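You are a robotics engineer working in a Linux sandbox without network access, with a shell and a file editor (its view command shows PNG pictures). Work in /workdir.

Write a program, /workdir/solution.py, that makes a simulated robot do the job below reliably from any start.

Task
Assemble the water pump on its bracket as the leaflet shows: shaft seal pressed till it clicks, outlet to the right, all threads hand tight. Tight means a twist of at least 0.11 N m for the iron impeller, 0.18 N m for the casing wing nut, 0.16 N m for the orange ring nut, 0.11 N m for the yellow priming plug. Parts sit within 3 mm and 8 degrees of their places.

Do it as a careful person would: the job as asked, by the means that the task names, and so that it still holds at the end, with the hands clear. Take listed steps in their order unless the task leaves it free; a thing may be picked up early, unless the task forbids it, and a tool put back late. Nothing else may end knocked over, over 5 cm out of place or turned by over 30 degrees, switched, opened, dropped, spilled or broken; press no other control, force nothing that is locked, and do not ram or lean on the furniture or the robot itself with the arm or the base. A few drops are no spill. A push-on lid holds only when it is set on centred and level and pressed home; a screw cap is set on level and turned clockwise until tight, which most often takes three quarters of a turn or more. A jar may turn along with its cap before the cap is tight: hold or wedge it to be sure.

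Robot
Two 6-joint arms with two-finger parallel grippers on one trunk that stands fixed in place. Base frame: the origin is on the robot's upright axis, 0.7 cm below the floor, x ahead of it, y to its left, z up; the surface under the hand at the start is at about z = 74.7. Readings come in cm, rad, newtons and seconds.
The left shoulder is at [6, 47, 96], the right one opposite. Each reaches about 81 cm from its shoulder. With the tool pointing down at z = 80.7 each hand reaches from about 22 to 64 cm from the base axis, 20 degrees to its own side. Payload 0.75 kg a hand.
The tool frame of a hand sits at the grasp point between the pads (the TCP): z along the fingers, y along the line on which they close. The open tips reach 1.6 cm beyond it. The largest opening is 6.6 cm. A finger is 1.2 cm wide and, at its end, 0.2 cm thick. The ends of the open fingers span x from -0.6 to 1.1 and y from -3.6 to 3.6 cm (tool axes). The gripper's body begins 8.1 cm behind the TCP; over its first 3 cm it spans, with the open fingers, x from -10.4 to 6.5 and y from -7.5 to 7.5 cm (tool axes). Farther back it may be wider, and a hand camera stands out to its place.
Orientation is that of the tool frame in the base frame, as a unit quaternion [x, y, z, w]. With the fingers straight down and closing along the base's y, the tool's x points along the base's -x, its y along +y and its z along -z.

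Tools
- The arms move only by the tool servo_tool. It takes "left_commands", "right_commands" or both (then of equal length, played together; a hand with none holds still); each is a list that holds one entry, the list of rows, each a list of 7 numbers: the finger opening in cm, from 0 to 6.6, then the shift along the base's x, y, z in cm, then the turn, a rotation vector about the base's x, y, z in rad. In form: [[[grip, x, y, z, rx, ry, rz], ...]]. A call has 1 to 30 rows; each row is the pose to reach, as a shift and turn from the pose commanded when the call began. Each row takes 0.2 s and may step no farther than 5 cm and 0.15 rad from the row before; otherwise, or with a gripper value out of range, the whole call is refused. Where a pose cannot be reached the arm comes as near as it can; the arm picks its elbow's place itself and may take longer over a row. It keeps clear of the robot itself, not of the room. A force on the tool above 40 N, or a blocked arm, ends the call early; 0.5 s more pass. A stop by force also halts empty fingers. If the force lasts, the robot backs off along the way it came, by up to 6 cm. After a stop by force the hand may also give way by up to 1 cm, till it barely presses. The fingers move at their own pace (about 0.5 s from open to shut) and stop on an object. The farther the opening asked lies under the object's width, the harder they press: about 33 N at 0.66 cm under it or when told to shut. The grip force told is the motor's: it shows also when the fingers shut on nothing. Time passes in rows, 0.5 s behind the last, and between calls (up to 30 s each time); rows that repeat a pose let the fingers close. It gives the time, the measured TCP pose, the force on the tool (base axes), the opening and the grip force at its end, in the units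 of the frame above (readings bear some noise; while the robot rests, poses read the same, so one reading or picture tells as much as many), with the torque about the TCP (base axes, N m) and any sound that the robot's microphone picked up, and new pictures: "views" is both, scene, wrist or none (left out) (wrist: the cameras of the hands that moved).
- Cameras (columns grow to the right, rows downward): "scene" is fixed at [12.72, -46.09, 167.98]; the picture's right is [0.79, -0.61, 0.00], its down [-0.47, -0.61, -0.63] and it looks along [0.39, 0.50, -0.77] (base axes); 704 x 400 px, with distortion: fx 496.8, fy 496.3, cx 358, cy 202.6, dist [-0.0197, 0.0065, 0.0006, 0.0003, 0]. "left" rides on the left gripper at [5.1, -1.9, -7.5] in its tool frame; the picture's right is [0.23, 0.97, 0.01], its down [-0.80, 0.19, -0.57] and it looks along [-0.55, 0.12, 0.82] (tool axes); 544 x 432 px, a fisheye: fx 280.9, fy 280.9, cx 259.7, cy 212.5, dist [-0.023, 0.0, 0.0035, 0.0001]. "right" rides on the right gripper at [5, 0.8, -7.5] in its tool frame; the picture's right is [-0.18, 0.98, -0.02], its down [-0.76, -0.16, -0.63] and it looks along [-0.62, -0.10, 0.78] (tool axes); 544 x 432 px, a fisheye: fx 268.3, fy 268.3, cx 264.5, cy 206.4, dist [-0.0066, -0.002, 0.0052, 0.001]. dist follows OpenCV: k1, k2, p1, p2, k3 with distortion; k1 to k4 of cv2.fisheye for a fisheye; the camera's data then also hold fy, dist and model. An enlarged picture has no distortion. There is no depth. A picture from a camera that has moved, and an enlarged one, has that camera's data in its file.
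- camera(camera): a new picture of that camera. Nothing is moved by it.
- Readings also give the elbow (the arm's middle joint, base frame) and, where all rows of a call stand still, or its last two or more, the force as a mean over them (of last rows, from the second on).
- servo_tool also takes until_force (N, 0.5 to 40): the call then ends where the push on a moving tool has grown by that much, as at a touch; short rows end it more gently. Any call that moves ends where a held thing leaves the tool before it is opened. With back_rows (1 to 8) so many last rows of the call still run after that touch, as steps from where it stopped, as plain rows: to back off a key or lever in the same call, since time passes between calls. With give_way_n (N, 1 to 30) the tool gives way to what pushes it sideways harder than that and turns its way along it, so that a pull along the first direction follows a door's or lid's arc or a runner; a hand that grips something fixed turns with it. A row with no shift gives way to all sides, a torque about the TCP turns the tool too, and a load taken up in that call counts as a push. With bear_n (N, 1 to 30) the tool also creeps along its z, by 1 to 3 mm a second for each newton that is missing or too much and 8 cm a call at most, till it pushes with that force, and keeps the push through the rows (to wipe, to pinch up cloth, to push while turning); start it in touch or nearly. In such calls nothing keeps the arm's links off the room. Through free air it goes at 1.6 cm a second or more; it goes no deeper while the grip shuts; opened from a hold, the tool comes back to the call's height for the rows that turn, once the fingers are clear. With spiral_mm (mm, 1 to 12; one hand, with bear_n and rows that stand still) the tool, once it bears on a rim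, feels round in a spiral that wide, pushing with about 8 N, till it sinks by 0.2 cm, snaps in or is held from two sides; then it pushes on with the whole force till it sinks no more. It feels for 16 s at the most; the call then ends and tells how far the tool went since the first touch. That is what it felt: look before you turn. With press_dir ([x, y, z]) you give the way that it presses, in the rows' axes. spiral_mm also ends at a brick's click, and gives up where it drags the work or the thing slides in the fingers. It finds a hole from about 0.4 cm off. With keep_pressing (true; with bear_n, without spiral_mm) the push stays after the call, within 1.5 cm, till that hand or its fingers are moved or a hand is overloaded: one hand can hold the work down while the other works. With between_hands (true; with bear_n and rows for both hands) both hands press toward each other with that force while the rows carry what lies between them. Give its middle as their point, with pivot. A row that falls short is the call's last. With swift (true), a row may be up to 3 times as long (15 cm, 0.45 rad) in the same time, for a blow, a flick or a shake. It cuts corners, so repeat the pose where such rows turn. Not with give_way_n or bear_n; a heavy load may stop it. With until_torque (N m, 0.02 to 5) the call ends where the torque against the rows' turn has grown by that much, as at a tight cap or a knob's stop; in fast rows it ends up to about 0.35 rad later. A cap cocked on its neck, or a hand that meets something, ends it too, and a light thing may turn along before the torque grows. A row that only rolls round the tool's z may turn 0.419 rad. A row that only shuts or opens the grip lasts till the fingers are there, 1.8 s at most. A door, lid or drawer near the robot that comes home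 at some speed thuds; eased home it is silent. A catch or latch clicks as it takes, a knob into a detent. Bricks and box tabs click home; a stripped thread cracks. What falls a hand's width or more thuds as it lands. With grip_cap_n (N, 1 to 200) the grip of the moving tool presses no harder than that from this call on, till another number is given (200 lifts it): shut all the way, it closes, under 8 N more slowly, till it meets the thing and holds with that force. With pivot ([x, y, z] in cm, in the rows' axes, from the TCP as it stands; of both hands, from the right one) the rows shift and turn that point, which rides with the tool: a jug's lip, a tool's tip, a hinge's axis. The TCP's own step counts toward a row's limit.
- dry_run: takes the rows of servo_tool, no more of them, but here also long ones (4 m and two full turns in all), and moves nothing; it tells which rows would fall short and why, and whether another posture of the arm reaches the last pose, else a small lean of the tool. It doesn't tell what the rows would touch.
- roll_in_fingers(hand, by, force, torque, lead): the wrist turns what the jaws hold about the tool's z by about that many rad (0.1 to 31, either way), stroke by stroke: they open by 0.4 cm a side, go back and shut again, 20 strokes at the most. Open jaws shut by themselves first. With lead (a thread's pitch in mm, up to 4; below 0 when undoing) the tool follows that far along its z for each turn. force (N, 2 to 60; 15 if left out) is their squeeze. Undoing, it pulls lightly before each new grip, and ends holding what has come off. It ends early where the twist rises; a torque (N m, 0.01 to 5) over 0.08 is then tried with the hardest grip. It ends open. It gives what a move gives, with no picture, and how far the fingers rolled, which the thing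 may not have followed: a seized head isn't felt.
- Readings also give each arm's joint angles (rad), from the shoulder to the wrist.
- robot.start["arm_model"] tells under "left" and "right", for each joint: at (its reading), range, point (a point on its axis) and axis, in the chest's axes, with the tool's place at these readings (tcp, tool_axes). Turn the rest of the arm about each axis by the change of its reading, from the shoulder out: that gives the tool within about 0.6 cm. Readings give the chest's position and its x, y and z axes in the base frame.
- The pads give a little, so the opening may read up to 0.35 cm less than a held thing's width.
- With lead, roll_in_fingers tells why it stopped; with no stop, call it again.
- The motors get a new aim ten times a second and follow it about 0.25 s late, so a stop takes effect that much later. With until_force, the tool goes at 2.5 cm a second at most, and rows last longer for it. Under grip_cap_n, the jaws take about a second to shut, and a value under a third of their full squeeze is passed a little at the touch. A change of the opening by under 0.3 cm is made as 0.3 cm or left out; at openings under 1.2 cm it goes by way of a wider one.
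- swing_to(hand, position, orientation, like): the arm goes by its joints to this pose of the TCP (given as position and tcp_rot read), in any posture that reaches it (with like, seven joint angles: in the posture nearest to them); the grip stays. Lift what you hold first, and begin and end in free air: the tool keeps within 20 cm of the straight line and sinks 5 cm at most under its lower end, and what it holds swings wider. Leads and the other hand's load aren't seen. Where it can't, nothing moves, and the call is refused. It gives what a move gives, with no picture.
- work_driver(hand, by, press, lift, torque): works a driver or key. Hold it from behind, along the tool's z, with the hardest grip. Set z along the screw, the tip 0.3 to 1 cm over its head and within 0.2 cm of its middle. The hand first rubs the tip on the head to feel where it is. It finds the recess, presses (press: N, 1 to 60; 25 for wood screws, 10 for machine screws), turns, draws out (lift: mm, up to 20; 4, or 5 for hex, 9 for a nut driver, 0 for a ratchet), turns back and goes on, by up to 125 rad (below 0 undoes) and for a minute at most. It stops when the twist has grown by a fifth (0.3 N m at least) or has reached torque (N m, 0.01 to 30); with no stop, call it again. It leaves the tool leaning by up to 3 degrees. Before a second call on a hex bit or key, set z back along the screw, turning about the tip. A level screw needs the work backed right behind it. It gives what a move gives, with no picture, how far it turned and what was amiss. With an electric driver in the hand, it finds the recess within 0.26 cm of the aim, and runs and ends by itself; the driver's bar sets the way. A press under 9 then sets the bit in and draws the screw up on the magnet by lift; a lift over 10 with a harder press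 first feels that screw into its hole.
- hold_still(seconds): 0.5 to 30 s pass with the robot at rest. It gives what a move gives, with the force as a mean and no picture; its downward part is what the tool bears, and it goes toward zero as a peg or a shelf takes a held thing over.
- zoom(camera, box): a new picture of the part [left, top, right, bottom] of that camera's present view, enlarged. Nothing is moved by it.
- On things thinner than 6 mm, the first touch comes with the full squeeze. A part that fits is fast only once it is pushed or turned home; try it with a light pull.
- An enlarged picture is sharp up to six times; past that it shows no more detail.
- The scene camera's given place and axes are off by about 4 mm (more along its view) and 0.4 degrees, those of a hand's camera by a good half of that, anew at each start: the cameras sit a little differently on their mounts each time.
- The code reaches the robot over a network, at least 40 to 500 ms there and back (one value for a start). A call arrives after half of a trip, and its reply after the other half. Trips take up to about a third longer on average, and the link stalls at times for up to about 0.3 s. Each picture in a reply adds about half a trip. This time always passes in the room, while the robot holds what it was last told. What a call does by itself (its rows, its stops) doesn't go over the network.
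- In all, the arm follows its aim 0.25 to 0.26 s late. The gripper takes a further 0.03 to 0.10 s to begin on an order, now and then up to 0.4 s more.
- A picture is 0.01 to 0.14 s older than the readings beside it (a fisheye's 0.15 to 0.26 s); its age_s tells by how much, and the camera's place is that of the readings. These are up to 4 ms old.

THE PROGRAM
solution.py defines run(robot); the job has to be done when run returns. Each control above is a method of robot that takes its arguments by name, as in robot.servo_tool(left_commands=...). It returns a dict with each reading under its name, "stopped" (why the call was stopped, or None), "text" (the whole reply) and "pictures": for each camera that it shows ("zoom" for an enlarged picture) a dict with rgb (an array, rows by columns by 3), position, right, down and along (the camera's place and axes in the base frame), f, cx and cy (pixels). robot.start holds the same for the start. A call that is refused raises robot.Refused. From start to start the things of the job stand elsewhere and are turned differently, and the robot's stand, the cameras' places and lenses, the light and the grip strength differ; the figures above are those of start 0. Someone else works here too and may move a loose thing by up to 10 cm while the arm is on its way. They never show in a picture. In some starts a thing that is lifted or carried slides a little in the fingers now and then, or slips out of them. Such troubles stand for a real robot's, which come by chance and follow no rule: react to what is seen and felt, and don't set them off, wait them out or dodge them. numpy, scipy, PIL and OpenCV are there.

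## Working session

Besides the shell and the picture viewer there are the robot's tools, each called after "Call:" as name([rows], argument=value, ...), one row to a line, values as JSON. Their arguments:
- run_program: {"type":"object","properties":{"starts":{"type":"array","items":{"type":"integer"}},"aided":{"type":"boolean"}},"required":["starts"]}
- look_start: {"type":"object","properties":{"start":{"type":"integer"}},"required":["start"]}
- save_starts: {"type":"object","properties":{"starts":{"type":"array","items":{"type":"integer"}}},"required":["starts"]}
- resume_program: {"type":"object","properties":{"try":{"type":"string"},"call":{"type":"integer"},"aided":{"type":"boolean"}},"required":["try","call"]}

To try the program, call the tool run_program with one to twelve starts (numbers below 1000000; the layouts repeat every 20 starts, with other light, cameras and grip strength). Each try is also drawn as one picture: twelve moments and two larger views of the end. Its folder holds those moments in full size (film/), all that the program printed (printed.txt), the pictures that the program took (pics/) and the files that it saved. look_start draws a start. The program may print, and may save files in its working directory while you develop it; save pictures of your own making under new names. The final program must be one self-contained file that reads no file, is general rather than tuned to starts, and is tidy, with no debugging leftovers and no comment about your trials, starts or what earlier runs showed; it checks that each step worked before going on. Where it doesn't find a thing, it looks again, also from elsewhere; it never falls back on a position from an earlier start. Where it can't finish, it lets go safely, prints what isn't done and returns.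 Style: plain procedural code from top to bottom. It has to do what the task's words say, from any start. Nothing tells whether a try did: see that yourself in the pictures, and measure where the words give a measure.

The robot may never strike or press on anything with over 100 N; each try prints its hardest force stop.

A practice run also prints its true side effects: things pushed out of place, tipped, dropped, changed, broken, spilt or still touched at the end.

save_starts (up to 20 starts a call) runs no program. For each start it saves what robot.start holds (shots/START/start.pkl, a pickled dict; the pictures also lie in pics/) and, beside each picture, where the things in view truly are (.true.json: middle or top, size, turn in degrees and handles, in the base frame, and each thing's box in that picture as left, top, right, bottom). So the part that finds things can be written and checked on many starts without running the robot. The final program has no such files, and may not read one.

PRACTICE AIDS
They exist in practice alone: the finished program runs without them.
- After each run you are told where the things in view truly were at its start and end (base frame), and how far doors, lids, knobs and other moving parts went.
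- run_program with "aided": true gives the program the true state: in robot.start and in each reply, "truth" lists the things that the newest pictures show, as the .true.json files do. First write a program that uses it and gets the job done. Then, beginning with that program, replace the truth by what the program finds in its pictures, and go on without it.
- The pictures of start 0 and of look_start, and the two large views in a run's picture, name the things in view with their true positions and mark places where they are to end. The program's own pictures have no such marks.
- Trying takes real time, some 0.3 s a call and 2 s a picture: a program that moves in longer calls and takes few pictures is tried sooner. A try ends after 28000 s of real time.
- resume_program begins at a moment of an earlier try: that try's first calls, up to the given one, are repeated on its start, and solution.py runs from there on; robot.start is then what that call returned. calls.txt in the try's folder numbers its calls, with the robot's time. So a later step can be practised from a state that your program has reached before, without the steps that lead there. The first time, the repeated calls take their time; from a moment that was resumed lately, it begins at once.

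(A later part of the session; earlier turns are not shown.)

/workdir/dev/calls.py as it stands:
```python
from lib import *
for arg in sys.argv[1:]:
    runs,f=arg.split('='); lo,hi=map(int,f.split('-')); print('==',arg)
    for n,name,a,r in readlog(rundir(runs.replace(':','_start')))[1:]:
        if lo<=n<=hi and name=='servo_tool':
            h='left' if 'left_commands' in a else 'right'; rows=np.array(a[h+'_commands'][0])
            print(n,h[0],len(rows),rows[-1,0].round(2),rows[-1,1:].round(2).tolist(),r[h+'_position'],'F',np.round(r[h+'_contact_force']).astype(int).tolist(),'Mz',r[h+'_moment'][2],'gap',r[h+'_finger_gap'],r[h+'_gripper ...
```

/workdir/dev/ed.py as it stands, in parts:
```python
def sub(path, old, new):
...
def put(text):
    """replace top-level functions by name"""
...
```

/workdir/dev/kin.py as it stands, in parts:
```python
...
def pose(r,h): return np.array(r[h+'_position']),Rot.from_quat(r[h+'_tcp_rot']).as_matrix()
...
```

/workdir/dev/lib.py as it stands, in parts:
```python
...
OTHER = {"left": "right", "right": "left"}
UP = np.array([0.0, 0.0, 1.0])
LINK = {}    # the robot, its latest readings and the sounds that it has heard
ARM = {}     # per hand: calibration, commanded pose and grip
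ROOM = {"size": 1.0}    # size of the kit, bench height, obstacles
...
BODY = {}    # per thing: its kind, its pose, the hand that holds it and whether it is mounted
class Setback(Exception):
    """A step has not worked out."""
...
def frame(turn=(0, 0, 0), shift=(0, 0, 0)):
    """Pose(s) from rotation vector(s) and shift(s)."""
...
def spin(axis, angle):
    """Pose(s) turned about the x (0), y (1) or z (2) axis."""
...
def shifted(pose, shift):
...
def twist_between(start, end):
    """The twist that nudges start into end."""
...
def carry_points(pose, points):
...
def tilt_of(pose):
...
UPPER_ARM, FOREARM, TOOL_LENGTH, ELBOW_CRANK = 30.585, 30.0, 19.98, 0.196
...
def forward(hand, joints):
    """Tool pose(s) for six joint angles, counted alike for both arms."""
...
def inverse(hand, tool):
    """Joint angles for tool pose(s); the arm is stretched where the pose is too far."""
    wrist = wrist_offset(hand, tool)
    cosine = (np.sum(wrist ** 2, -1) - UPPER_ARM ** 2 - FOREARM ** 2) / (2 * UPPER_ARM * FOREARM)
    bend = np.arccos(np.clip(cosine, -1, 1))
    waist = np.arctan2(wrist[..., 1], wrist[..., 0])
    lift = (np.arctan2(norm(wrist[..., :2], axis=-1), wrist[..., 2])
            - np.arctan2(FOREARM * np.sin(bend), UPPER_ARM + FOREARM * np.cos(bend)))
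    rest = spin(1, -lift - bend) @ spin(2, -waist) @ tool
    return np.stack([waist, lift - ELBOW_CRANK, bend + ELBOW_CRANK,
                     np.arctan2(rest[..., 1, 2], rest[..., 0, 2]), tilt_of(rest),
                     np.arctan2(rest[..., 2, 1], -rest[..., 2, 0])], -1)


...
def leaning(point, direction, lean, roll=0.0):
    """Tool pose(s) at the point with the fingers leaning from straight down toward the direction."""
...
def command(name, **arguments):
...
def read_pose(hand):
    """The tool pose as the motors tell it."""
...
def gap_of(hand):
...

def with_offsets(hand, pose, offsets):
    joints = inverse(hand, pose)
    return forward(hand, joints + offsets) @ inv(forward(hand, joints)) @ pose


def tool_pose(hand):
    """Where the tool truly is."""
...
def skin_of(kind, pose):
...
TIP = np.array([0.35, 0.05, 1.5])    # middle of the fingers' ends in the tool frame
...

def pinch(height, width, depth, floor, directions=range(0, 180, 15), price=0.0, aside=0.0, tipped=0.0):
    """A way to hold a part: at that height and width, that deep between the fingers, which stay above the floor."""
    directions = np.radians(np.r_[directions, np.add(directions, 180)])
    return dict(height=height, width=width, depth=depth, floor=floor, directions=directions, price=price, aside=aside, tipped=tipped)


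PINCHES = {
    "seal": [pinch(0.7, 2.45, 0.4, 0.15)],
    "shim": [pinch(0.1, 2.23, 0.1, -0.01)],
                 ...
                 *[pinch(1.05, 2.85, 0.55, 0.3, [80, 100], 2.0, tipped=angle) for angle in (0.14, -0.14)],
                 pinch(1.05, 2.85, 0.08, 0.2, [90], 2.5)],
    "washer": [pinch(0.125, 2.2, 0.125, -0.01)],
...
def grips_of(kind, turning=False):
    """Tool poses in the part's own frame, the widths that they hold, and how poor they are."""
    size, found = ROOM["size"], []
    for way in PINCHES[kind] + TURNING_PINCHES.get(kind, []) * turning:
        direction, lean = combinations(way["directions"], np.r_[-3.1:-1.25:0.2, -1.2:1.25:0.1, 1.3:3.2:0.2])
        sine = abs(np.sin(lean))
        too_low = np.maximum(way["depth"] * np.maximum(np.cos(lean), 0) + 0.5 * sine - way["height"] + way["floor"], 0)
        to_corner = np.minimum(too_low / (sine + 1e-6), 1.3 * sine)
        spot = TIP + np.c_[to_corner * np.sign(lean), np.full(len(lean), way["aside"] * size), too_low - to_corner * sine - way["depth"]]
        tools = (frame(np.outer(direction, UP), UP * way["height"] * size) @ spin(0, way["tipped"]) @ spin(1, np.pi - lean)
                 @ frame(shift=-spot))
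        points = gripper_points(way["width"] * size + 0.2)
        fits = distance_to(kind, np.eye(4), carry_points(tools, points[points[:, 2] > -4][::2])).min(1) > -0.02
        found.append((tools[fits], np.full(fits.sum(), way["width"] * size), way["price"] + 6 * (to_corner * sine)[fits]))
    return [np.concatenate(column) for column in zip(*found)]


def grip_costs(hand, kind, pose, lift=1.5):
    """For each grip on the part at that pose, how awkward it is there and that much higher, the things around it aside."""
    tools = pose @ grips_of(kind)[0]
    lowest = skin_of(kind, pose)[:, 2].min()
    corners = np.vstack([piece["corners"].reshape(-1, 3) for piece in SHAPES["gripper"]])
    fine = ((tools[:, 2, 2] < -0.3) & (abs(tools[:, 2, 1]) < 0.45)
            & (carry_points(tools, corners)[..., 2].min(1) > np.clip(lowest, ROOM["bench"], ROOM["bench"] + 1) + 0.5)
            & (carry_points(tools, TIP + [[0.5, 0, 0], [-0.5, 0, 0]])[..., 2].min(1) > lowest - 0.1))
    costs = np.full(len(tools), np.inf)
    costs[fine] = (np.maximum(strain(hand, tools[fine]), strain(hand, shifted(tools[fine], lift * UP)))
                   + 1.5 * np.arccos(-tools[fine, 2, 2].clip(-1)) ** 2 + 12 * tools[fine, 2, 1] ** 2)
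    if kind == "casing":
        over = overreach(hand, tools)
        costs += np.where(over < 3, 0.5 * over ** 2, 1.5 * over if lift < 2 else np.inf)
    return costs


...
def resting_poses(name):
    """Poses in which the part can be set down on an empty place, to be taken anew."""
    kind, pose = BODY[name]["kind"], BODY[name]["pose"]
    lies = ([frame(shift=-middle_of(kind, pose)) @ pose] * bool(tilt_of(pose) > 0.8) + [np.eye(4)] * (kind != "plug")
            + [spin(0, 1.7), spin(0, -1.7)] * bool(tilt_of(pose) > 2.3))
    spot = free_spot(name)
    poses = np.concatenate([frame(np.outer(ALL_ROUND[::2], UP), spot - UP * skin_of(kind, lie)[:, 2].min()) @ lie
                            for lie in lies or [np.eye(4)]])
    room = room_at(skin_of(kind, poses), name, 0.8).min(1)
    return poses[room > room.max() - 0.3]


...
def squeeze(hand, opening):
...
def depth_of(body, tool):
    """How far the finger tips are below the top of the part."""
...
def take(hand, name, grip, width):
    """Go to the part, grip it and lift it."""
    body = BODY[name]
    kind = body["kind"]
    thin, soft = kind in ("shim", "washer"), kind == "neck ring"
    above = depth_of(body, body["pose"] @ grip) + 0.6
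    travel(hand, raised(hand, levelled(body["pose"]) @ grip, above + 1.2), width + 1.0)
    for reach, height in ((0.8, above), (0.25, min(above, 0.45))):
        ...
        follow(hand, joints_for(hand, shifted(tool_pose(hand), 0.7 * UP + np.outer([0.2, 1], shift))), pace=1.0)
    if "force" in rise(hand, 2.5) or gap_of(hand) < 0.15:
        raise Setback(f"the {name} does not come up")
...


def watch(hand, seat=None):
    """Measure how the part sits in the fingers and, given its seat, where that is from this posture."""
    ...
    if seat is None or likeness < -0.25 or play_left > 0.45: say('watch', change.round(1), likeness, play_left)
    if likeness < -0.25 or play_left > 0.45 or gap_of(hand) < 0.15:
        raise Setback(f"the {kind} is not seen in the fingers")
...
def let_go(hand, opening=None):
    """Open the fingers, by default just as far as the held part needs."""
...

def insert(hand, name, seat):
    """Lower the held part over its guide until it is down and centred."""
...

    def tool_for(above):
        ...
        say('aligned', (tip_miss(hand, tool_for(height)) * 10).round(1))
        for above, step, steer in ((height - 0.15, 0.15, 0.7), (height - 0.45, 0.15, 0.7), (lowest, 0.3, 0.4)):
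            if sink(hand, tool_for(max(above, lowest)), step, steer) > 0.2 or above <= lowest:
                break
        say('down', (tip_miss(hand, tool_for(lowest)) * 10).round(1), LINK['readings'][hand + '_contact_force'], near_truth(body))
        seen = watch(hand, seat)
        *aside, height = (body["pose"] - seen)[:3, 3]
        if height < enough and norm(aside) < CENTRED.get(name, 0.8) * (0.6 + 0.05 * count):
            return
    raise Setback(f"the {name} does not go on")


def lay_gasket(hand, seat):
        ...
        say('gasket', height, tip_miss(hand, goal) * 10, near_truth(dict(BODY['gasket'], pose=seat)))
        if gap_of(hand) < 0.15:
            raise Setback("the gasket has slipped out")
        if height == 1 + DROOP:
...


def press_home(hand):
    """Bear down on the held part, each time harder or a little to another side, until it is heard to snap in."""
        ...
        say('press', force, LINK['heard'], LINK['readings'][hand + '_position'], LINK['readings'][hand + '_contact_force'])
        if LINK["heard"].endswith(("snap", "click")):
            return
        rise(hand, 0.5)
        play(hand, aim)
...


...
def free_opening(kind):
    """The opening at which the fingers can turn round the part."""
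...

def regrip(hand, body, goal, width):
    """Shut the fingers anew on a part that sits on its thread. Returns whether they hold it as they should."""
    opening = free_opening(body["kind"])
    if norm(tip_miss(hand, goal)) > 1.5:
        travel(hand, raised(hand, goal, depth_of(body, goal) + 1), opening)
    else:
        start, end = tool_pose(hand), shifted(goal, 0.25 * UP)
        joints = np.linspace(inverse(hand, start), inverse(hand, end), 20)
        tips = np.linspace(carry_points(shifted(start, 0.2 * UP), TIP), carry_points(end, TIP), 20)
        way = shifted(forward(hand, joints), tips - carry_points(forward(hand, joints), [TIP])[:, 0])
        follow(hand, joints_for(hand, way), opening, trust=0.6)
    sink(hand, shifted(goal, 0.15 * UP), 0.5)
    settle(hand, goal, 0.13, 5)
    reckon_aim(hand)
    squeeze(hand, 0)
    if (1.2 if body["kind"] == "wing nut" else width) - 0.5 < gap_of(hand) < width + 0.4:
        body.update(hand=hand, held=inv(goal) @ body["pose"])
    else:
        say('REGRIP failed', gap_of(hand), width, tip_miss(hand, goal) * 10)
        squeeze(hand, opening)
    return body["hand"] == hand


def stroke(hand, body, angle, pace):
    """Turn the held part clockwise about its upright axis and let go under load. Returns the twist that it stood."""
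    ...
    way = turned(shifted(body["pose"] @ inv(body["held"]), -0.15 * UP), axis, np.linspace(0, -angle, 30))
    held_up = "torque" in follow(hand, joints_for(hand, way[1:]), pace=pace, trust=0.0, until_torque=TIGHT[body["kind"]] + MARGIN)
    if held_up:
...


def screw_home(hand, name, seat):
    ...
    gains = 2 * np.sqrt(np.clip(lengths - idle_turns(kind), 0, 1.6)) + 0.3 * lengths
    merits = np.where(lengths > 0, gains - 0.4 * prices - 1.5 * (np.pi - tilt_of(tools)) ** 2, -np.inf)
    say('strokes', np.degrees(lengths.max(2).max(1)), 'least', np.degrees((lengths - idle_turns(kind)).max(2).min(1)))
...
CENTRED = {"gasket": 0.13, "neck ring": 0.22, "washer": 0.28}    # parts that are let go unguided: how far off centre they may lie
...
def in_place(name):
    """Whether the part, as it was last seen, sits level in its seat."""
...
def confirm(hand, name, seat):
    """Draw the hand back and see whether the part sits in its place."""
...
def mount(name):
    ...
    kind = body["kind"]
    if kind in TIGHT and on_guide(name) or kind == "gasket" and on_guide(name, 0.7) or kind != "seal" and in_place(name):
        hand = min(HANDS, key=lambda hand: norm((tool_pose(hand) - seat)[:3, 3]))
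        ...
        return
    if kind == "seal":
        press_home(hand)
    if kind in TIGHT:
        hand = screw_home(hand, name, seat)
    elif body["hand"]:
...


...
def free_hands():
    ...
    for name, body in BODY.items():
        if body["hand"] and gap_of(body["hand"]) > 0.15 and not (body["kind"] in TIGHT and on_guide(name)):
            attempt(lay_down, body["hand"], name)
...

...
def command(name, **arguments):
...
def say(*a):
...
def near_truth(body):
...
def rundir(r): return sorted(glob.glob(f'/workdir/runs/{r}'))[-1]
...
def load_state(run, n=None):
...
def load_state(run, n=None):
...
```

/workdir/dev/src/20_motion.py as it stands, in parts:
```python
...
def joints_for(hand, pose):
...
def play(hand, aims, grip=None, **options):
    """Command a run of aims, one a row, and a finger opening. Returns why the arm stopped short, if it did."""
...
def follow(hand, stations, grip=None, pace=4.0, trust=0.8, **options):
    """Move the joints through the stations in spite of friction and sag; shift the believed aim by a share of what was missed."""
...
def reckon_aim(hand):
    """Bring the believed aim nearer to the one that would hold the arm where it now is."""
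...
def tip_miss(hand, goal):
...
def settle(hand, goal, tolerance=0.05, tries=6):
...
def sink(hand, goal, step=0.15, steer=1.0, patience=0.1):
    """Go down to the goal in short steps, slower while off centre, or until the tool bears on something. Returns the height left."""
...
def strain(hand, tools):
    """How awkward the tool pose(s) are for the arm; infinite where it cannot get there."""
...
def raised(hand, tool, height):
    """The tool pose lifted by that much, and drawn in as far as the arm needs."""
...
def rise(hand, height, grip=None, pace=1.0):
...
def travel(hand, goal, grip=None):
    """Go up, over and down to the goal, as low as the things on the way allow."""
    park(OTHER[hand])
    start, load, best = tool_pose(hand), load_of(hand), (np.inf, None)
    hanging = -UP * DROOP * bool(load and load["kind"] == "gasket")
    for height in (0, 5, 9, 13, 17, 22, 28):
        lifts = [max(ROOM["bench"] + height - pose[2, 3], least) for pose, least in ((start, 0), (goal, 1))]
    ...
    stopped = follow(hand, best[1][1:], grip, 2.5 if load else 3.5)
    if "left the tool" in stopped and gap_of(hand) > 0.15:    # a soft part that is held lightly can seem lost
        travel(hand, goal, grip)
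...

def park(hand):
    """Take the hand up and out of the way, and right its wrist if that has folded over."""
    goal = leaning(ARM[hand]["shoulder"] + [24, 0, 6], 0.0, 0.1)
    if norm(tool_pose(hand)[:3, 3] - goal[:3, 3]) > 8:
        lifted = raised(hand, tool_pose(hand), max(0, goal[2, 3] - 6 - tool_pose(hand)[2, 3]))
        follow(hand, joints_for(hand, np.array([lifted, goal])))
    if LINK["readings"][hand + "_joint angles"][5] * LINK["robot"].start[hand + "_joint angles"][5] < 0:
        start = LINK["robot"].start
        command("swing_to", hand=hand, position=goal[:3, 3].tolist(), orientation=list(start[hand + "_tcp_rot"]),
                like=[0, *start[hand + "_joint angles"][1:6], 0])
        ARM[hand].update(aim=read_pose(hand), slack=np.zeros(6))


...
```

```bash
cd /workdir/dev && ./lg '026:207' 'watch|aligned|down' 925-1130 170 | cut -c1-170; ./lg '026:213' 'watch|aligned|down' 805-960 170
```

```text
== 026_start207
925 watch [-.5 .4 0 .1 0 0 ] .18 sway [.5 -.2 .4] off [.4 .3 .2 .1 -1.3 29.9]
928 watch [.2 -.1 .1 -.1 0 .1] .17 sway [.1 -.2 .5] off [0 .1 -.2 -.6 1.1 15.4]
936 aligned [-.1 -.2 -2.1]
944 down [-.4 .2 -11.3] [5.0, -7.8, 11.8] ([49.3, 4.8, 82.8], 153.0, 13)
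945 watch [-2.4 12.6 5.3 .6 .1 -.4] .14 sway [.2 0 .2] off [6.7 11.4 -4.1 -.4 -.2 11.8]
949 watch [0 1.6 0 .4 -.2 -.5] .13 sway [0 .1 .3] off [-.3 .9 -.6 -.4 .4 15.6]
950 aligned [.1 -.4 -2.4]
956 down [-.3 .3 -12.9] [1.3, -4.8, 8.9] ([49.2, 4.9, 82.9], 153.0, 2)
957 watch [.7 3. 1. .2 0 -.2] .12 sway [0 .1 .3] off [-1.9 1.7 -2.8 .1 -.3 12.9]
962 watch [0 .5 .4 -.1 0 .2] .12 sway [-.1 .1 .4] off [-.5 -.2 -.7 .7 1.3 16.3]
967 aligned [-.1 .5 -2.2]
977 down [-.2 .4 -12.6] [-8.6, 12.1, 12.0] ([49.2, 4.9, 82.9], 156.0, 1)
978 watch [0 .9 .3 .1 0 -.2] .11 sway [.2 -.2 .3] off [-.6 .4 -.7 -.2 -.1 12.8]
983 watch [0 .3 -.1 .1 0 -.1] .13 sway [-.2 0 .5] off [-.3 -.1 -.5 -1.1 .8 14.7]
984 aligned [.1 .1 -2. ]
990 down [-.6 .3 -12.8] [-11.0, 14.8, 10.6] ([49.3, 4.9, 82.9], 152.0, 4)
991 watch [1.8 3.9 1.6 .1 0 0 ] .10 sway [.3 0 .4] off [-1.8 3.3 -4.1 .1 -.3 12.8]
996 watch [1.3 -.6 -.1 -.3 -.1 .4] .11 sway [.5 .1 .6] off [-2. -.8 -.8 0 1.7 16.1]
1002 aligned [-.1 .1 -1.8]
1009 down [.1 .4 -12.2] [-7.3, 6.7, 9.8] ([49.2, 4.9, 82.9], 157.0, 1)
1010 watch [-.6 .5 .3 .1 .1 -.1] .08 sway [.2 -.1 .3] off [.4 .5 .4 -.1 -.2 12.5]
1016 watch [-.3 .1 -.1 .1 0 -.2] .11 sway [-.2 .3 .5] off [-.7 .4 -.2 .4 .1 15.1]
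1016 aligned [-.1 -.3 -2.6]
1026 down [-.2 .4 -12.3] [-9.4, 12.6, 15.8] ([49.2, 4.9, 82.9], 155.0, 2)
1027 watch [.2 2.3 .8 0 .1 -.1] .11 sway [0 .1 .1] off [-.2 1.8 -1.8 .3 -.3 12.7]
1034 watch [.1 .1 -.2 .1 -.1 -.1] .12 sway [.2 .3 .6] off [-1.6 .4 -1. -1. -.7 13.7]
1042 aligned [-.2 -.2 -2.3]
1048 down [.6 .8 -11.7] [-8.8, 11.0, 11.4] ([49.1, 4.9, 82.8], 155.0, 1)
1049 watch [.1 .1 .1 -.1 0 .3] .11 sway [.1 -.2 .3] off [-.9 -.1 -1.4 -.3 .1 11.9]
1054 watch [0 .3 -.2 .2 -.1 -.3] .11 sway [-.1 0 .4] off [-.9 .4 -.7 -.2 0 15.1]
1056 aligned [-.4 .2 -2.5]
1061 down [.6 .2 -12.5] [-12.1, 14.5, 12.2] ([49.1, 4.9, 82.9], 155.0, 2)
1062 watch [-.2 -.1 .2 -.1 .1 .1] .10 sway [-.2 -.1 .4] off [-1.5 .1 -1.6 -.7 -.6 12.5]
1068 watch [.3 .1 -.1 -.1 -.1 .1] .11 sway [.1 0 .4] off [-1.5 .6 -1.4 -.6 0 15.5]
1069 aligned [.2 -.4 -2.3]
1071 down [-1.3 -.7 -13.2] [-7.4, 11.1, 8.9] ([49.4, 5.0, 83.0], 155.0, 1)
1072 watch [-.2 .3 -.4 .1 0 -.2] .10 sway [-.2 .1 .1] off [-.8 .2 -.6 2. .8 13.6]
1078 watch [-.1 .2 -.3 .1 0 -.1] .11 sway [-.1 0 .3] off [-.7 .4 -.5 .1 1. 16.6]
1086 aligned [.5 -1.5 -.6]
1091 down [-.1 .4 -12. ] [-10.3, 13.3, 11.7] ([49.1, 4.9, 82.8], 155.0, 0)
1092 watch [.5 0 .9 -.2 .1 .3] .10 sway [.5 -.2 .2] off [-.4 -.3 -2. -1.1 .2 12. ]
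1099 watch [-.3 0 -.7 .1 -.1 -.2] .11 sway [.2 .2 .3] off [-1. .6 -.1 -.5 -.9 15.6]
1105 aligned [.3 -.1 -2.2]
1117 down [-.7 .5 -13.3] [-1.2, 5.4, 13.2] ([49.4, 4.8, 83.0], 154.0, 2)
1118 watch [.5 .2 .7 -.1 .1 .1] .12 sway [-.2 -.3 .1] off [-1.8 .1 -2.5 1.7 -.9 13.5]
1124 watch [-.1 0 -.1 0 0 .1] .10 sway [-.4 0 .4] off [-.5 .5 -.5 -1.3 1. 16.3]
1128 aligned [0 -.3 -1.8]
== 026_start213
808 aligned [-.1 .2 -2. ]
815 down [-.2 -.5 -11.6] [4.1, 1.7, 9.0] ([56.1, -4.1, 83.1], -95.0, 10)
816 watch [-.5 9.3 -1.5 .4 .1 -.8] .13 sway [0 .4 0 ] off [-8.4 3.7 1.1 -.2 -.3 12.3]
823 watch [-.6 0 .3 -.2 0 .4] .15 sway [-.2 .2 .1] off [.6 -.9 -.9 .9 1.2 15.7]
829 aligned [.3 0 -2.2]
838 down [-.4 -.6 -12.7] [-14.6, -10.6, 9.9] ([56.0, -4.2, 83.2], -96.0, 2)
839 watch [-.1 2.1 -.3 .2 0 -.3] .13 sway [-.1 .4 .1] off [-1.4 -.2 -.1 .2 .1 12.8]
844 watch [0 -.1 -.1 -.1 0 .1] .14 sway [0 .7 .1] off [.1 -1.8 -.9 .6 -.3 15.7]
845 aligned [-.1 .2 -2.7]
849 down [0 .1 -11.9] [-20.4, -16.0, 11.3] ([56.0, -4.1, 83.1], -97.0, 6)
850 watch [.4 5.6 .4 .2 .1 -.3] .13 sway [-.1 .4 0 ] off [-4.6 2.6 -.8 -.2 0 12.1]
854 watch [-.2 .7 -.1 0 -.1 0 ] .15 sway [-.1 .6 -.1] off [-1.1 -.8 -.7 -1.4 1.2 15.9]
862 aligned [-.1 -.3 -2.7]
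866 down [-.5 -.3 -13.2] [-4.3, -5.6, 9.5] ([56.0, -4.2, 83.2], -96.0, 0)
867 watch [0 -.1 -.1 .1 0 -.2] .14 sway [.2 .7 0 ] off [.3 -.1 .2 .1 .1 13.1]
872 watch [0 .3 .2 -.1 0 .2] .16 sway [.1 .4 -.2] off [-.5 -.5 -1.3 -.4 .4 15.8]
875 aligned [0 -.1 -1.7]
882 down [0 -.2 -12.6] [-8.9, -9.1, 8.9] ([56.0, -4.2, 83.1], -95.0, 1)
883 watch [.2 -.2 -.2 .1 0 -.3] .14 sway [0 .6 -.1] off [0 -.2 .7 -.2 -.3 12.6]
888 watch [-.1 .5 .1 -.1 -.1 .3] .16 sway [-.1 .5 -.1] off [-1. -.7 -1.5 .8 0 16. ]
892 aligned [.1 .3 -1.1]
895 down [-.1 -.1 -13.1] [-15.0, -10.9, 8.9] ([56.0, -4.2, 83.2], -96.0, 1)
896 watch [-.3 -.2 -.3 .1 .1 -.3] .16 sway [-.1 .6 .2] off [-.1 -.1 .4 .1 -.3 12.9]
902 watch [.3 .3 .3 -.1 0 .2] .16 sway [-.2 .6 .1] off [-1.2 -.9 -1.9 .4 .5 16.7]
905 aligned [0 -.1 -1.3]
909 down [-.8 .2 -13.1] [-6.2, -6.7, 9.9] ([56.0, -4.1, 83.2], -95.0, 0)
910 watch [0 -.2 -.1 .1 0 -.1] .15 sway [.3 .4 .1] off [.4 -.1 .5 .2 .4 13.2]
915 watch [-.1 .2 -.2 0 -.1 .1] .16 sway [-.1 .6 0 ] off [-.7 -1. -1.1 .3 .6 14.7]
919 aligned [-.1 .2 -2.9]
929 down [-.1 -.4 -6.7] [-9.5, -7.1, 9.6] ([56.0, -4.2, 82.5], -96.0, 0)
930 watch [-.1 -1. .4 .5 .1 0 ] .15 sway [.4 1. 0 ] off [.8 -.3 .1 -.9 -.7 6.3]
```

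```bash
cd /workdir/dev; ./lg '026:205' '.' 690-730 170; python3 calls.py 026:205=698-716; ./lg '026:209' '.' 810-850 170;  ./lg '026:210' '.' 860-900 170; ./lg '026:217' '.' 1235-1330 170
```

```text
== 026_start205
693 at grip [-.26 .08 .69] 4.90
694 gap 1.12 1.15 33.30
696 watch [.7 -.6 .1 0 .1 -.1] .15 -.02
698 watch [-1.4 .1 0 0 .1 .1] .17 sway [0 0 -.1] off [-.2 2.1 .7 -5.5 -1.3 22.6]
706 watch [-.2 .3 .2 .1 0 0 ] .19 sway [.1 0 .2] off [.2 -.1 -.3 -1.3 .5 16.8]
714 aligned [-.1 1. -2.2]
== 026:205=698-716
699 r 4 0.0 [0.54, 0.43, 2.01, 0.03, -0.06, -0.01] [48.65, -2.64, 85.38] F [15, 14, -3] Mz 0.03 gap 1.12 33.3
700 r 1 0.0 [-0.42, -0.09, -0.08, -0.01, 0.01, 0.01] [48.32, -2.57, 85.43] F [16, 15, -5] Mz -0.06 gap 1.12 33.3
701 r 1 0.0 [-0.1, -0.15, -0.28, -0.01, 0.0, -0.0] [48.08, -2.79, 85.08] F [15, 15, -3] Mz 0.02 gap 1.12 33.1
702 r 1 0.0 [0.13, 0.07, -0.3, 0.01, -0.01, -0.0] [48.27, -2.77, 84.85] F [16, 16, -2] Mz 0.02 gap 1.12 32.6
703 r 1 0.0 [-0.06, 0.05, -0.3, 0.0, -0.0, -0.0] [48.19, -2.68, 84.76] F [15, 13, -3] Mz 0.07 gap 1.12 33.3
704 r 1 0.0 [0.04, -0.07, -0.3, 0.0, -0.0, -0.0] [48.13, -2.65, 84.5] F [13, 14, -1] Mz 0.09 gap 1.12 33.0
705 r 1 0.0 [0.1, -0.1, -0.07, -0.0, -0.0, -0.0] [48.09, -2.67, 84.45] F [14, 14, -2] Mz 0.05 gap 1.12 32.8
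707 r 1 0.0 [0.15, -0.08, -0.13, -0.0, -0.01, 0.0] [48.18, -2.76, 84.23] F [11, 11, -3] Mz -0.01 gap 1.12 32.1
708 r 1 0.0 [0.11, 0.04, 0.18, 0.0, -0.0, 0.0] [48.22, -2.79, 84.23] F [6, 6, -4] Mz -0.07 gap 1.12 32.8
709 r 1 0.0 [0.04, 0.09, 0.17, 0.0, -0.0, 0.0] [48.28, -2.8, 84.24] F [6, 7, -4] Mz -0.01 gap 1.12 32.8
710 r 1 0.0 [-0.05, 0.09, 0.11, 0.0, 0.0, 0.0] [48.28, -2.8, 84.24] F [1, 1, -4] Mz -0.01 gap 1.12 33.3
711 r 1 0.0 [-0.07, 0.07, 0.08, 0.0, 0.0, 0.0] [48.18, -2.69, 84.26] F [4, 4, -6] Mz -0.01 gap 1.12 33.1
712 r 1 0.0 [0.03, -0.04, 0.06, -0.0, -0.0, 0.0] [48.18, -2.68, 84.28] F [9, 9, -4] Mz -0.01 gap 1.12 33.0
713 r 1 0.0 [0.03, -0.05, 0.04, -0.0, -0.0, 0.0] [48.26, -2.76, 84.48] F [7, 7, -5] Mz -0.04 gap 1.12 32.6
714 r 1 0.0 [-0.2, -0.03, -0.37, -0.0, 0.0, 0.0] [48.22, -2.83, 84.33] F [16, 16, -2] Mz 0.03 gap 1.12 33.5
715 r 1 0.0 [-0.05, 0.11, -0.16, 0.0, -0.0, 0.0] [48.21, -2.82, 84.33] F [4, 5, -2] Mz 0.05 gap 1.12 32.5
716 r 1 0.0 [-0.05, 0.11, -0.15, 0.0, -0.0, -0.0] [48.27, -2.78, 84.02] F [16, 15, -3] Mz 0.02 gap 1.12 32.6
== 026_start209
813 watch [-.2 -.5 .4 -.1 .1 .1] .16 sway [.2 -.1 .1] off [-.3 -.8 -.2 .5 .8 17.3]
821 aligned [-.9 -.8 -1.7]
844 down [-.7 -.5 -10.8] [-6.7, 8.7, 12.5] ([52.0, 1.1, 83.6], 155.0, 44)
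845 watch [-3.7 25.1 -1.1 3.5 -4.1 -6. ] -.02 sway [.2 0 0 ] off [9.7 19.7 1.3 -6.5 -.8 14.3]
849 watch [-11.5 24. -19.2 -2.5 -3.7 -3. ] .01 sway [.8 -.2 0 ] off [3.9 26.6 18.6 -4.8 -3.3 21.5]
849 SETBACK the wing nut 1 has turned in the fingers
== 026_start210
863 at grip [-.17 -.47 .33] 4.40
864 gap 2.56 2.71 33.10
866 watch [.3 -.1 -.7 -1.5 .2 .3] .21 .11
868 watch [-.3 .1 0 -.1 -.1 .4] .18 sway [-.8 .5 -.2] off [-.4 .5 .3 -2.1 1.4 25.7]
872 watch [-.1 0 -.1 0 0 -.2] .16 sway [-1.2 .3 -.4] off [0 .3 .6 0 -.9 16.6]
880 aligned [-1.3 -.6 -2.3]
891 down [-.5 1.2 -6.8] [.1, -3.2, 14.0] ([52.1, -.2, 82.4], -140.0, 0)
892 watch [-4.4 38.1 -24.7 .2 -11.4 -14. ] .03 sway [-.9 .1 -.3] off [-38.6 8.2 22.7 6.8 -13.5 18.1]
893 !! (right hand): the held thing left the tool
== 026_start217
1235 SEATED wing nut 2 [.1 .2 0 .1 .4 1. ] ([57.0, -6.1, 83.0], -141.0, 0)
1235 STATE wing nut 3 mount
1235 plan wing nut 3 .00 ('right', True, ([51., 52.]), (2.7)) 7.94 
1237 sight wing nut 3 [-.03 -.05 .25 -.2 -.42 -3.59] .21
1244 sight wing nut 3 [-.3 -.83 -1.48 -.85 .75 3.11] .21
1251 at grip [.68 .74 1.89] 5.90
1252 gap 2.65 2.71 33.60
1254 watch [-3.2 .3 -2.8 .3 .3 -.3] .23 .06
1256 watch [-5.2 .6 -3. -.8 .1 1.2] .21 sway [-.8 -.6 -1.5] off [-1.2 1. 6.4 -.6 1.3 29.1]
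1261 watch [.5 -.1 .2 0 0 0 ] .20 sway [-1.8 .1 -.5] off [-.3 -.7 -1.5 1. -.1 15.8]
1267 aligned [-.2 -.1 -1.7]
1286 !! (right hand): the held thing left the tool
1286 SETBACK the wing nut 3 has turned in the fingers
1291 inspect wing nut 3 [47.11 -5.43 8.32] tilt .66 .23
1291 STATE wing nut 3 mount
1291 strokes [105. 180] least [-5. 150]
1301 twist right 160 lean 6 err [-.8 .2 .5 .9 .5 1. ] Fz .80 Mz .07 gap 1.04 1.01
1303 TORQUE -.01 -.00 height .47 tilt 1 yaw -80 ([47.3, -5.0, 83.4], -79.0, 0)
1307 twist right 175 lean 6 err [-.2 0 .6 .7 .8 3.1] Fz 6.50 Mz .07 gap .99 .96
1309 TORQUE .00 -.00 height .43 tilt 1 yaw 104 ([47.3, -5.0, 83.4], 104.0, 0)
1314 twist right 178 lean 6 err [.2 -.1 .6 .9 .5 2. ] Fz 7.50 Mz .05 gap 1.01 .99
1316 TORQUE -.02 -.00 height .37 tilt 1 yaw -75 ([47.3, -5.0, 83.3], -75.0, 0)
1325 twist right 178 lean 6 err [.2 -.2 .7 .6 .1 -1.1] Fz 2.30 Mz .06 gap 1.12 1.12
1327 TORQUE -.01 -.00 height .32 tilt 1 yaw 106 ([47.3, -5.0, 83.3], 106.0, 0)
```

```bash
cd /workdir/dev && cat > t.py <<'EOF'
from lib import *
for r,ns in (('205',(823,873,920)),('209',(889,933,981))):
    for n in ns:
        load_state(rundir('026_start'+r),n); P=BODY['wing nut 1']['pose']
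        print(r,n,P[:3,3]-UP*ROOM['bench'], 'axis elev',np.degrees(np.arcsin(P[2,:3])).round(1), 'lowest',(skin_of('wing nut',P)[:,2].min()-ROOM['bench']).round(2), 'from pump',(P-BODY['bracket']['pose'])[:2,3])
EOF
python3 t.py; python3 sh.py 330 4 026:205=800-835 026:209=880-900; grep -h " gap " ../runs/026_*/out.txt | grep -v twist | awk '{print $4,$5}' | sort -k2 -n | head -30 | tr '\n' ';'
```

```text
205 823 [32.53  8.22  0.77] axis elev [-12.3  74.7  -8.9] lowest 0.1 from pump [-16.    16.32]
205 873 [33.01  9.14  0.83] axis elev [-13.9  73.7  -8.4] lowest 0.16 from pump [-15.52  17.23]
205 920 [33.69 14.43  0.9 ] axis elev [13.8 74.1 -7.8] lowest 0.24 from pump [-14.84  22.52]
209 889 [ 33.98 -12.5    0.91] axis elev [-13.9  73.6  -8.6] lowest 0.23 from pump [-17.29  -8.79]
209 933 [ 32.72 -12.59   0.78] axis elev [12.  75.1 -8.7] lowest 0.11 from pump [-18.54  -8.87]
209 981 [ 32.56 -10.24   0.83] axis elev [10.6 76.3 -8.5] lowest 0.16 from pump [-18.7   -6.52]
8
0.34 0.48;0.34 0.48;0.34 0.48;0.34 0.48;0.34 0.48;0.34 0.48;0.35 0.48;0.34 0.49;0.00 0.50;0.36 0.50;0.38 0.50;0.38 0.50;0.38 0.50;0.38 0.51;0.57 0.57;0.55 0.58;0.55 0.58;0.57 0.58;0.65 0.58;0.61 0.59;0.63 0.59;0.61 0.60;0.64 0.60;0.32 0.61;0.32 0.61;0.67 0.61;0.29 0.62;0.31 0.62;0.36 0.62;0.57 0.62;
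```

View /workdir/dev/m.png

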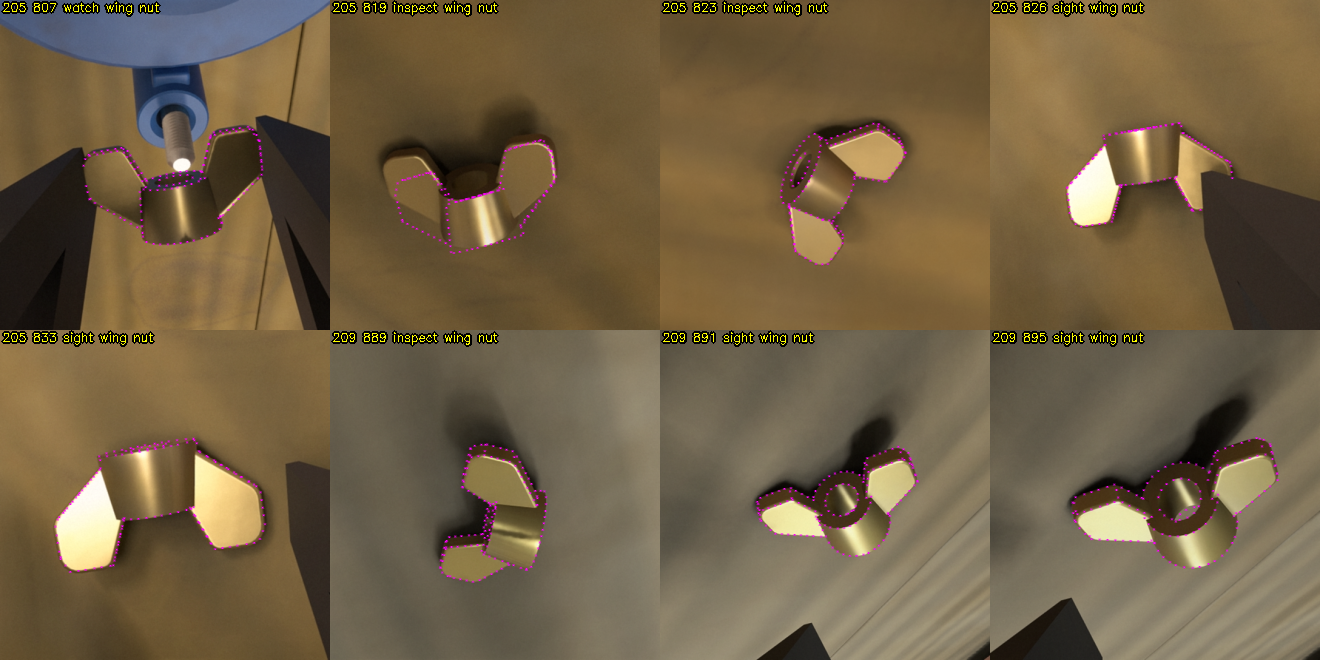

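```bash
cd /workdir/dev && cp -r src src_026 && cat > p1.py <<'EOF'
from ed import *
sub('10', '''"""Joint angles for tool pose(s); the arm is stretched where the pose is too far."""''', '''"""Joint angles for tool pose(s); where a pose is too far the arm is stretched, but never straight."""''')
sub('10', 'np.arccos(np.clip(cosine, -1, 1))\n    waist', 'np.arccos(np.clip(cosine, -1, 0.962))\n    waist')
sub('10', '''def with_offsets(''', '''def shut_on_nothing(hand):
    return gap_of(hand) < 0.06


def with_offsets(''')
sub('20', '''    park(OTHER[hand])
    start, load''', '''    park(OTHER[hand])
    if folded(hand):
        park(hand)
    start, load''')
sub('20', 'and gap_of(hand) > 0.15:    # a soft', 'and not shut_on_nothing(hand):    # a soft')
sub('20', '''def park(hand):''', '''def folded(hand):
    """Whether the elbow or the wrist has bent over to the wrong side."""
    angles = LINK["readings"][hand + "_joint angles"]
    return angles[3] < ELBOW_CRANK + 0.05 or angles[5] < 0


def park(hand):''')
put('''
def park(hand):
    """Take the hand up and out of the way, and right the arm if it has folded over."""
    goal, start = leaning(ARM[hand]["shoulder"] + [24, 0, 6], 0.0, 0.1), LINK["robot"].start
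    if norm(tool_pose(hand)[:3, 3] - goal[:3, 3]) > 8:
        lifted = raised(hand, tool_pose(hand), max(0, goal[2, 3] - 6 - tool_pose(hand)[2, 3]))
        follow(hand, joints_for(hand, np.array([lifted, goal])))
    if folded(hand):
        command("swing_to", hand=hand, position=goal[:3, 3].tolist(), orientation=list(start[hand + "_tcp_rot"]),
                like=[0, *start[hand + "_joint angles"][1:6], 0])
        ARM[hand].update(aim=read_pose(hand), slack=np.zeros(6))
''')
# grips
sub('40', '''price=0.0, aside=0.0, tipped=0.0):''', '''price=0.0, aside=0.0, tipped=0.0, along=0.0):''')
sub('40', '''price=price, aside=aside, tipped=tipped)''', '''price=price, aside=aside, tipped=tipped,
                along=along)''')
sub('40', 'pinch(0.7, 2.45, 0.4, 0.15)', 'pinch(0.83, 2.45, 0.4, 0.28)')
sub('40', '''pinch(1.05, 2.85, 0.08, 0.2, [90], 2.5)],''', '''pinch(1.05, 2.8, 0.35, 0.2, [79, 101], 2.0),
                 *[pinch(1.2, 0.25, 0.35, 0.75, [0], along=side) for side in (1.15, -1.15)]],''')
sub('40', '''        tools = (frame(np.outer(direction, UP), UP * way["height"] * size) @ spin(0, way["tipped"]) @ spin(1, np.pi - lean)
                 @ frame(shift=-spot))''', '''        tools = (frame(np.outer(direction, UP), np.array([way["along"], 0, way["height"]]) * size) @ spin(0, way["tipped"])
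                 @ spin(1, np.pi - lean) @ frame(shift=-spot))''')
sub('40', '''    tools = pose @ grips_of(kind)[0]
    lowest = skin_of(kind, pose)[:, 2].min()
''', '''    tools, widths = pose @ grips_of(kind)[0], grips_of(kind)[1]
    lowest = skin_of(kind, pose)[:, 2].min()
    tips = carry_points(tools, [TIP])[:, 0, 2] - (abs(tools[:, 2, 0]) + (widths + 0.5) * abs(tools[:, 2, 1])) / 2
''')
sub('40', '''    fine = ((tools[:, 2, 2] < -0.3) & (abs(tools[:, 2, 1]) < 0.45)
            & (carry_points(tools, corners)[..., 2].min(1) > np.clip(lowest, ROOM["bench"], ROOM["bench"] + 1) + 0.5)
            & (carry_points(tools, TIP + [[0.5, 0, 0], [-0.5, 0, 0]])[..., 2].min(1) > lowest - 0.1))''',
'''    fine = ((tools[:, 2, 2] < -0.3) & (abs(tools[:, 2, 1]) < 0.45) & (tips > lowest - 0.17)
            & (carry_points(tools, corners)[..., 2].min(1) > np.clip(lowest, ROOM["bench"], ROOM["bench"] + 1) + 0.5))''')
sub('40', '''+ [spin(0, 1.7), spin(0, -1.7)] * bool(tilt_of(pose) > 2.3))''', '''+ [*spin(0, [0.45, -0.45])] * bool(tilt_of(pose) > 0.8 and kind != "plug") + [*spin(0, [1.7, -1.7])] * bool(tilt_of(pose) > 2.3))''')
# handling
sub('45', '''thin, soft = kind in ("shim", "washer"), kind == "neck ring"''', '''thin = kind in ("shim", "washer") or kind == "wing nut" and tilt_of(body["pose"]) > 1
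    soft = kind == "neck ring"''')
sub('45', '''if "force" in rise(hand, 2.5) or gap_of(hand) < 0.15:''', '''if "force" in rise(hand, 2.5) or shut_on_nothing(hand):''')
sub('45', '''play_left > 0.45 or gap_of(hand) < 0.15:''', '''play_left > 0.45 or shut_on_nothing(hand):''')
sub('45', '''        if gap_of(hand) < 0.15:
            raise Setback("the gasket''', '''        if shut_on_nothing(hand):
            raise Setback("the gasket''')
sub('60', '''gap_of(body["hand"]) > 0.15 and''', '''not shut_on_nothing(body["hand"]) and''')
sub('45', '''def insert(hand, name, seat):''', '''def wiggle(hand):
    """Let the finger tips feel round in a small spiral."""
    angles, radii = np.arange(29) * np.pi / 4, np.interp(np.arange(29), [0, 18, 25, 28], [0.03, 0.14, 0.14, 0])
    turns = frame(spin(2, angles)[:, :3, 0] * radii[:, None] / (TOOL_LENGTH + TIP[2]))
    play(hand, ARM[hand]["aim"] @ frame(shift=-TOOL_LENGTH * UP) @ turns @ frame(shift=TOOL_LENGTH * UP))


def insert(hand, name, seat):''')
sub('45', '''        for above, step, steer in ((height - 0.15, 0.15, 0.7), (height - 0.45, 0.15, 0.7), (lowest, 0.3, 0.4)):
            if sink(hand, tool_for(max(above, lowest)), step, steer) > 0.2 or above <= lowest:
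                break
        say('down', (tip_miss(hand, tool_for(lowest)) * 10).round(1), LINK['readings'][hand + '_contact_force'], near_truth(body))
        seen = watch(hand, seat)
        *aside, height = (body["pose"] - seen)[:3, 3]
        if height < enough and norm(aside) < CENTRED.get(name, 0.8) * (0.6 + 0.05 * count):
            return
''', '''        for above in [above for above in (height - 0.25, height - 0.5) if above > lowest] + [lowest]:
            goal = tool_for(above)
            if sink(hand, goal, *((0.15, 0.7) if above > height - 0.6 else (0.3, 0.4))) > max(0.1, enough - above):
                before = tip_miss(hand, goal)
                wiggle(hand)
                say('wiggle', above, before * 10, tip_miss(hand, goal) * 10, LINK['readings'][hand + '_contact_force'][2])
            ended = above == lowest or tip_miss(hand, goal)[2] < -0.2
            if ended or body["kind"] == "wing nut":
                say('down', (tip_miss(hand, tool_for(lowest)) * 10).round(1), LINK['readings'][hand + '_contact_force'], near_truth(body))
                seen = watch(hand, seat)
            if ended or tilt_of(body["pose"]) > 0.12:
                break
        *aside, height = (body["pose"] - seen)[:3, 3]
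        if height < enough and tilt_of(body["pose"]) < 0.2 and norm(aside) < CENTRED.get(name, 0.8) * (0.6 + 0.05 * count):
            return
''')
sub('45', '''        if LINK["heard"].endswith(("snap", "click")):
            return
''', '''        if clicked():
            return
''')
sub('45', '''def press_home(hand):''', '''def clicked():
    return LINK["heard"].endswith(("snap", "click"))


def press_home(hand):''')
sub('60', '''or kind != "seal" and in_place(name):''', '''or in_place(name) and (kind != "seal" or clicked()):''')
sub('60', '''        return
    if kind == "seal":
        press_home(hand)
''', '''        return
    elif kind == "seal":
        press_home(hand)
    elif kind == "wing nut":
        let_go(hand)
        confirm(hand, name, seat)
''')
put('''
def regrip(hand, body, goal, width):
    """Shut the fingers anew on a part that sits on its thread. Returns whether they hold it as they should."""
    opening, ends = free_opening(body["kind"]), np.array([tool_pose(hand), goal])
    way = forward(hand, np.linspace(*inverse(hand, ends), 20))
    tips = np.linspace(*carry_points(ends, [TIP])[:, 0], 20) + np.outer(np.interp(range(20), [0, 2, 14, 19], [0.4, 0.9, 0.9, 0.7]), UP)
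    if norm(tip_miss(hand, goal)) > 1.5 or follow(hand, joints_for(hand, shifted(way, tips - carry_points(way, [TIP])[:, 0])), opening, trust=0.6):
        travel(hand, raised(hand, goal, depth_of(body, goal) + 1), opening)
    sink(hand, shifted(goal, 0.12 * UP), 0.4)
    settle(hand, goal, 0.13, 5)
    if norm(twist_between(tool_pose(hand), goal) * [4, 4, 4, 1, 1, 1]) > 0.9:
        say('REGRIP off', twist_between(tool_pose(hand), goal) * [57, 57, 57, 10, 10, 10])
        return False
    before = tip_miss(hand, goal)
    reckon_aim(hand)
    squeeze(hand, 0)
    say('regrip', before * 10, tip_miss(hand, goal) * 10, gap_of(hand), width)
    if (1.2 if body["kind"] == "wing nut" else width) - 0.5 < gap_of(hand) < width + 0.4:
        body.update(hand=hand, held=inv(goal) @ body["pose"])
    else:
        say('REGRIP failed', gap_of(hand), width, tip_miss(hand, goal) * 10)
        squeeze(hand, opening)
    return body["hand"] == hand
''')
sub('50', '''    held_up = "torque"''', '''    way = way[:max([4, *np.flatnonzero(strain(hand, way) < np.inf) + 1])]
    held_up = "torque"''')
sub('50', '''    merits = np.where(lengths > 0, gains''', '''    merits = np.where((lengths > 0) & (widths > 0.4), gains''')
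EOF
python3 p1.py && ./b e10 && grep -n "0\.15" src/*.py | grep gap_of
```

```text
(no output)
```

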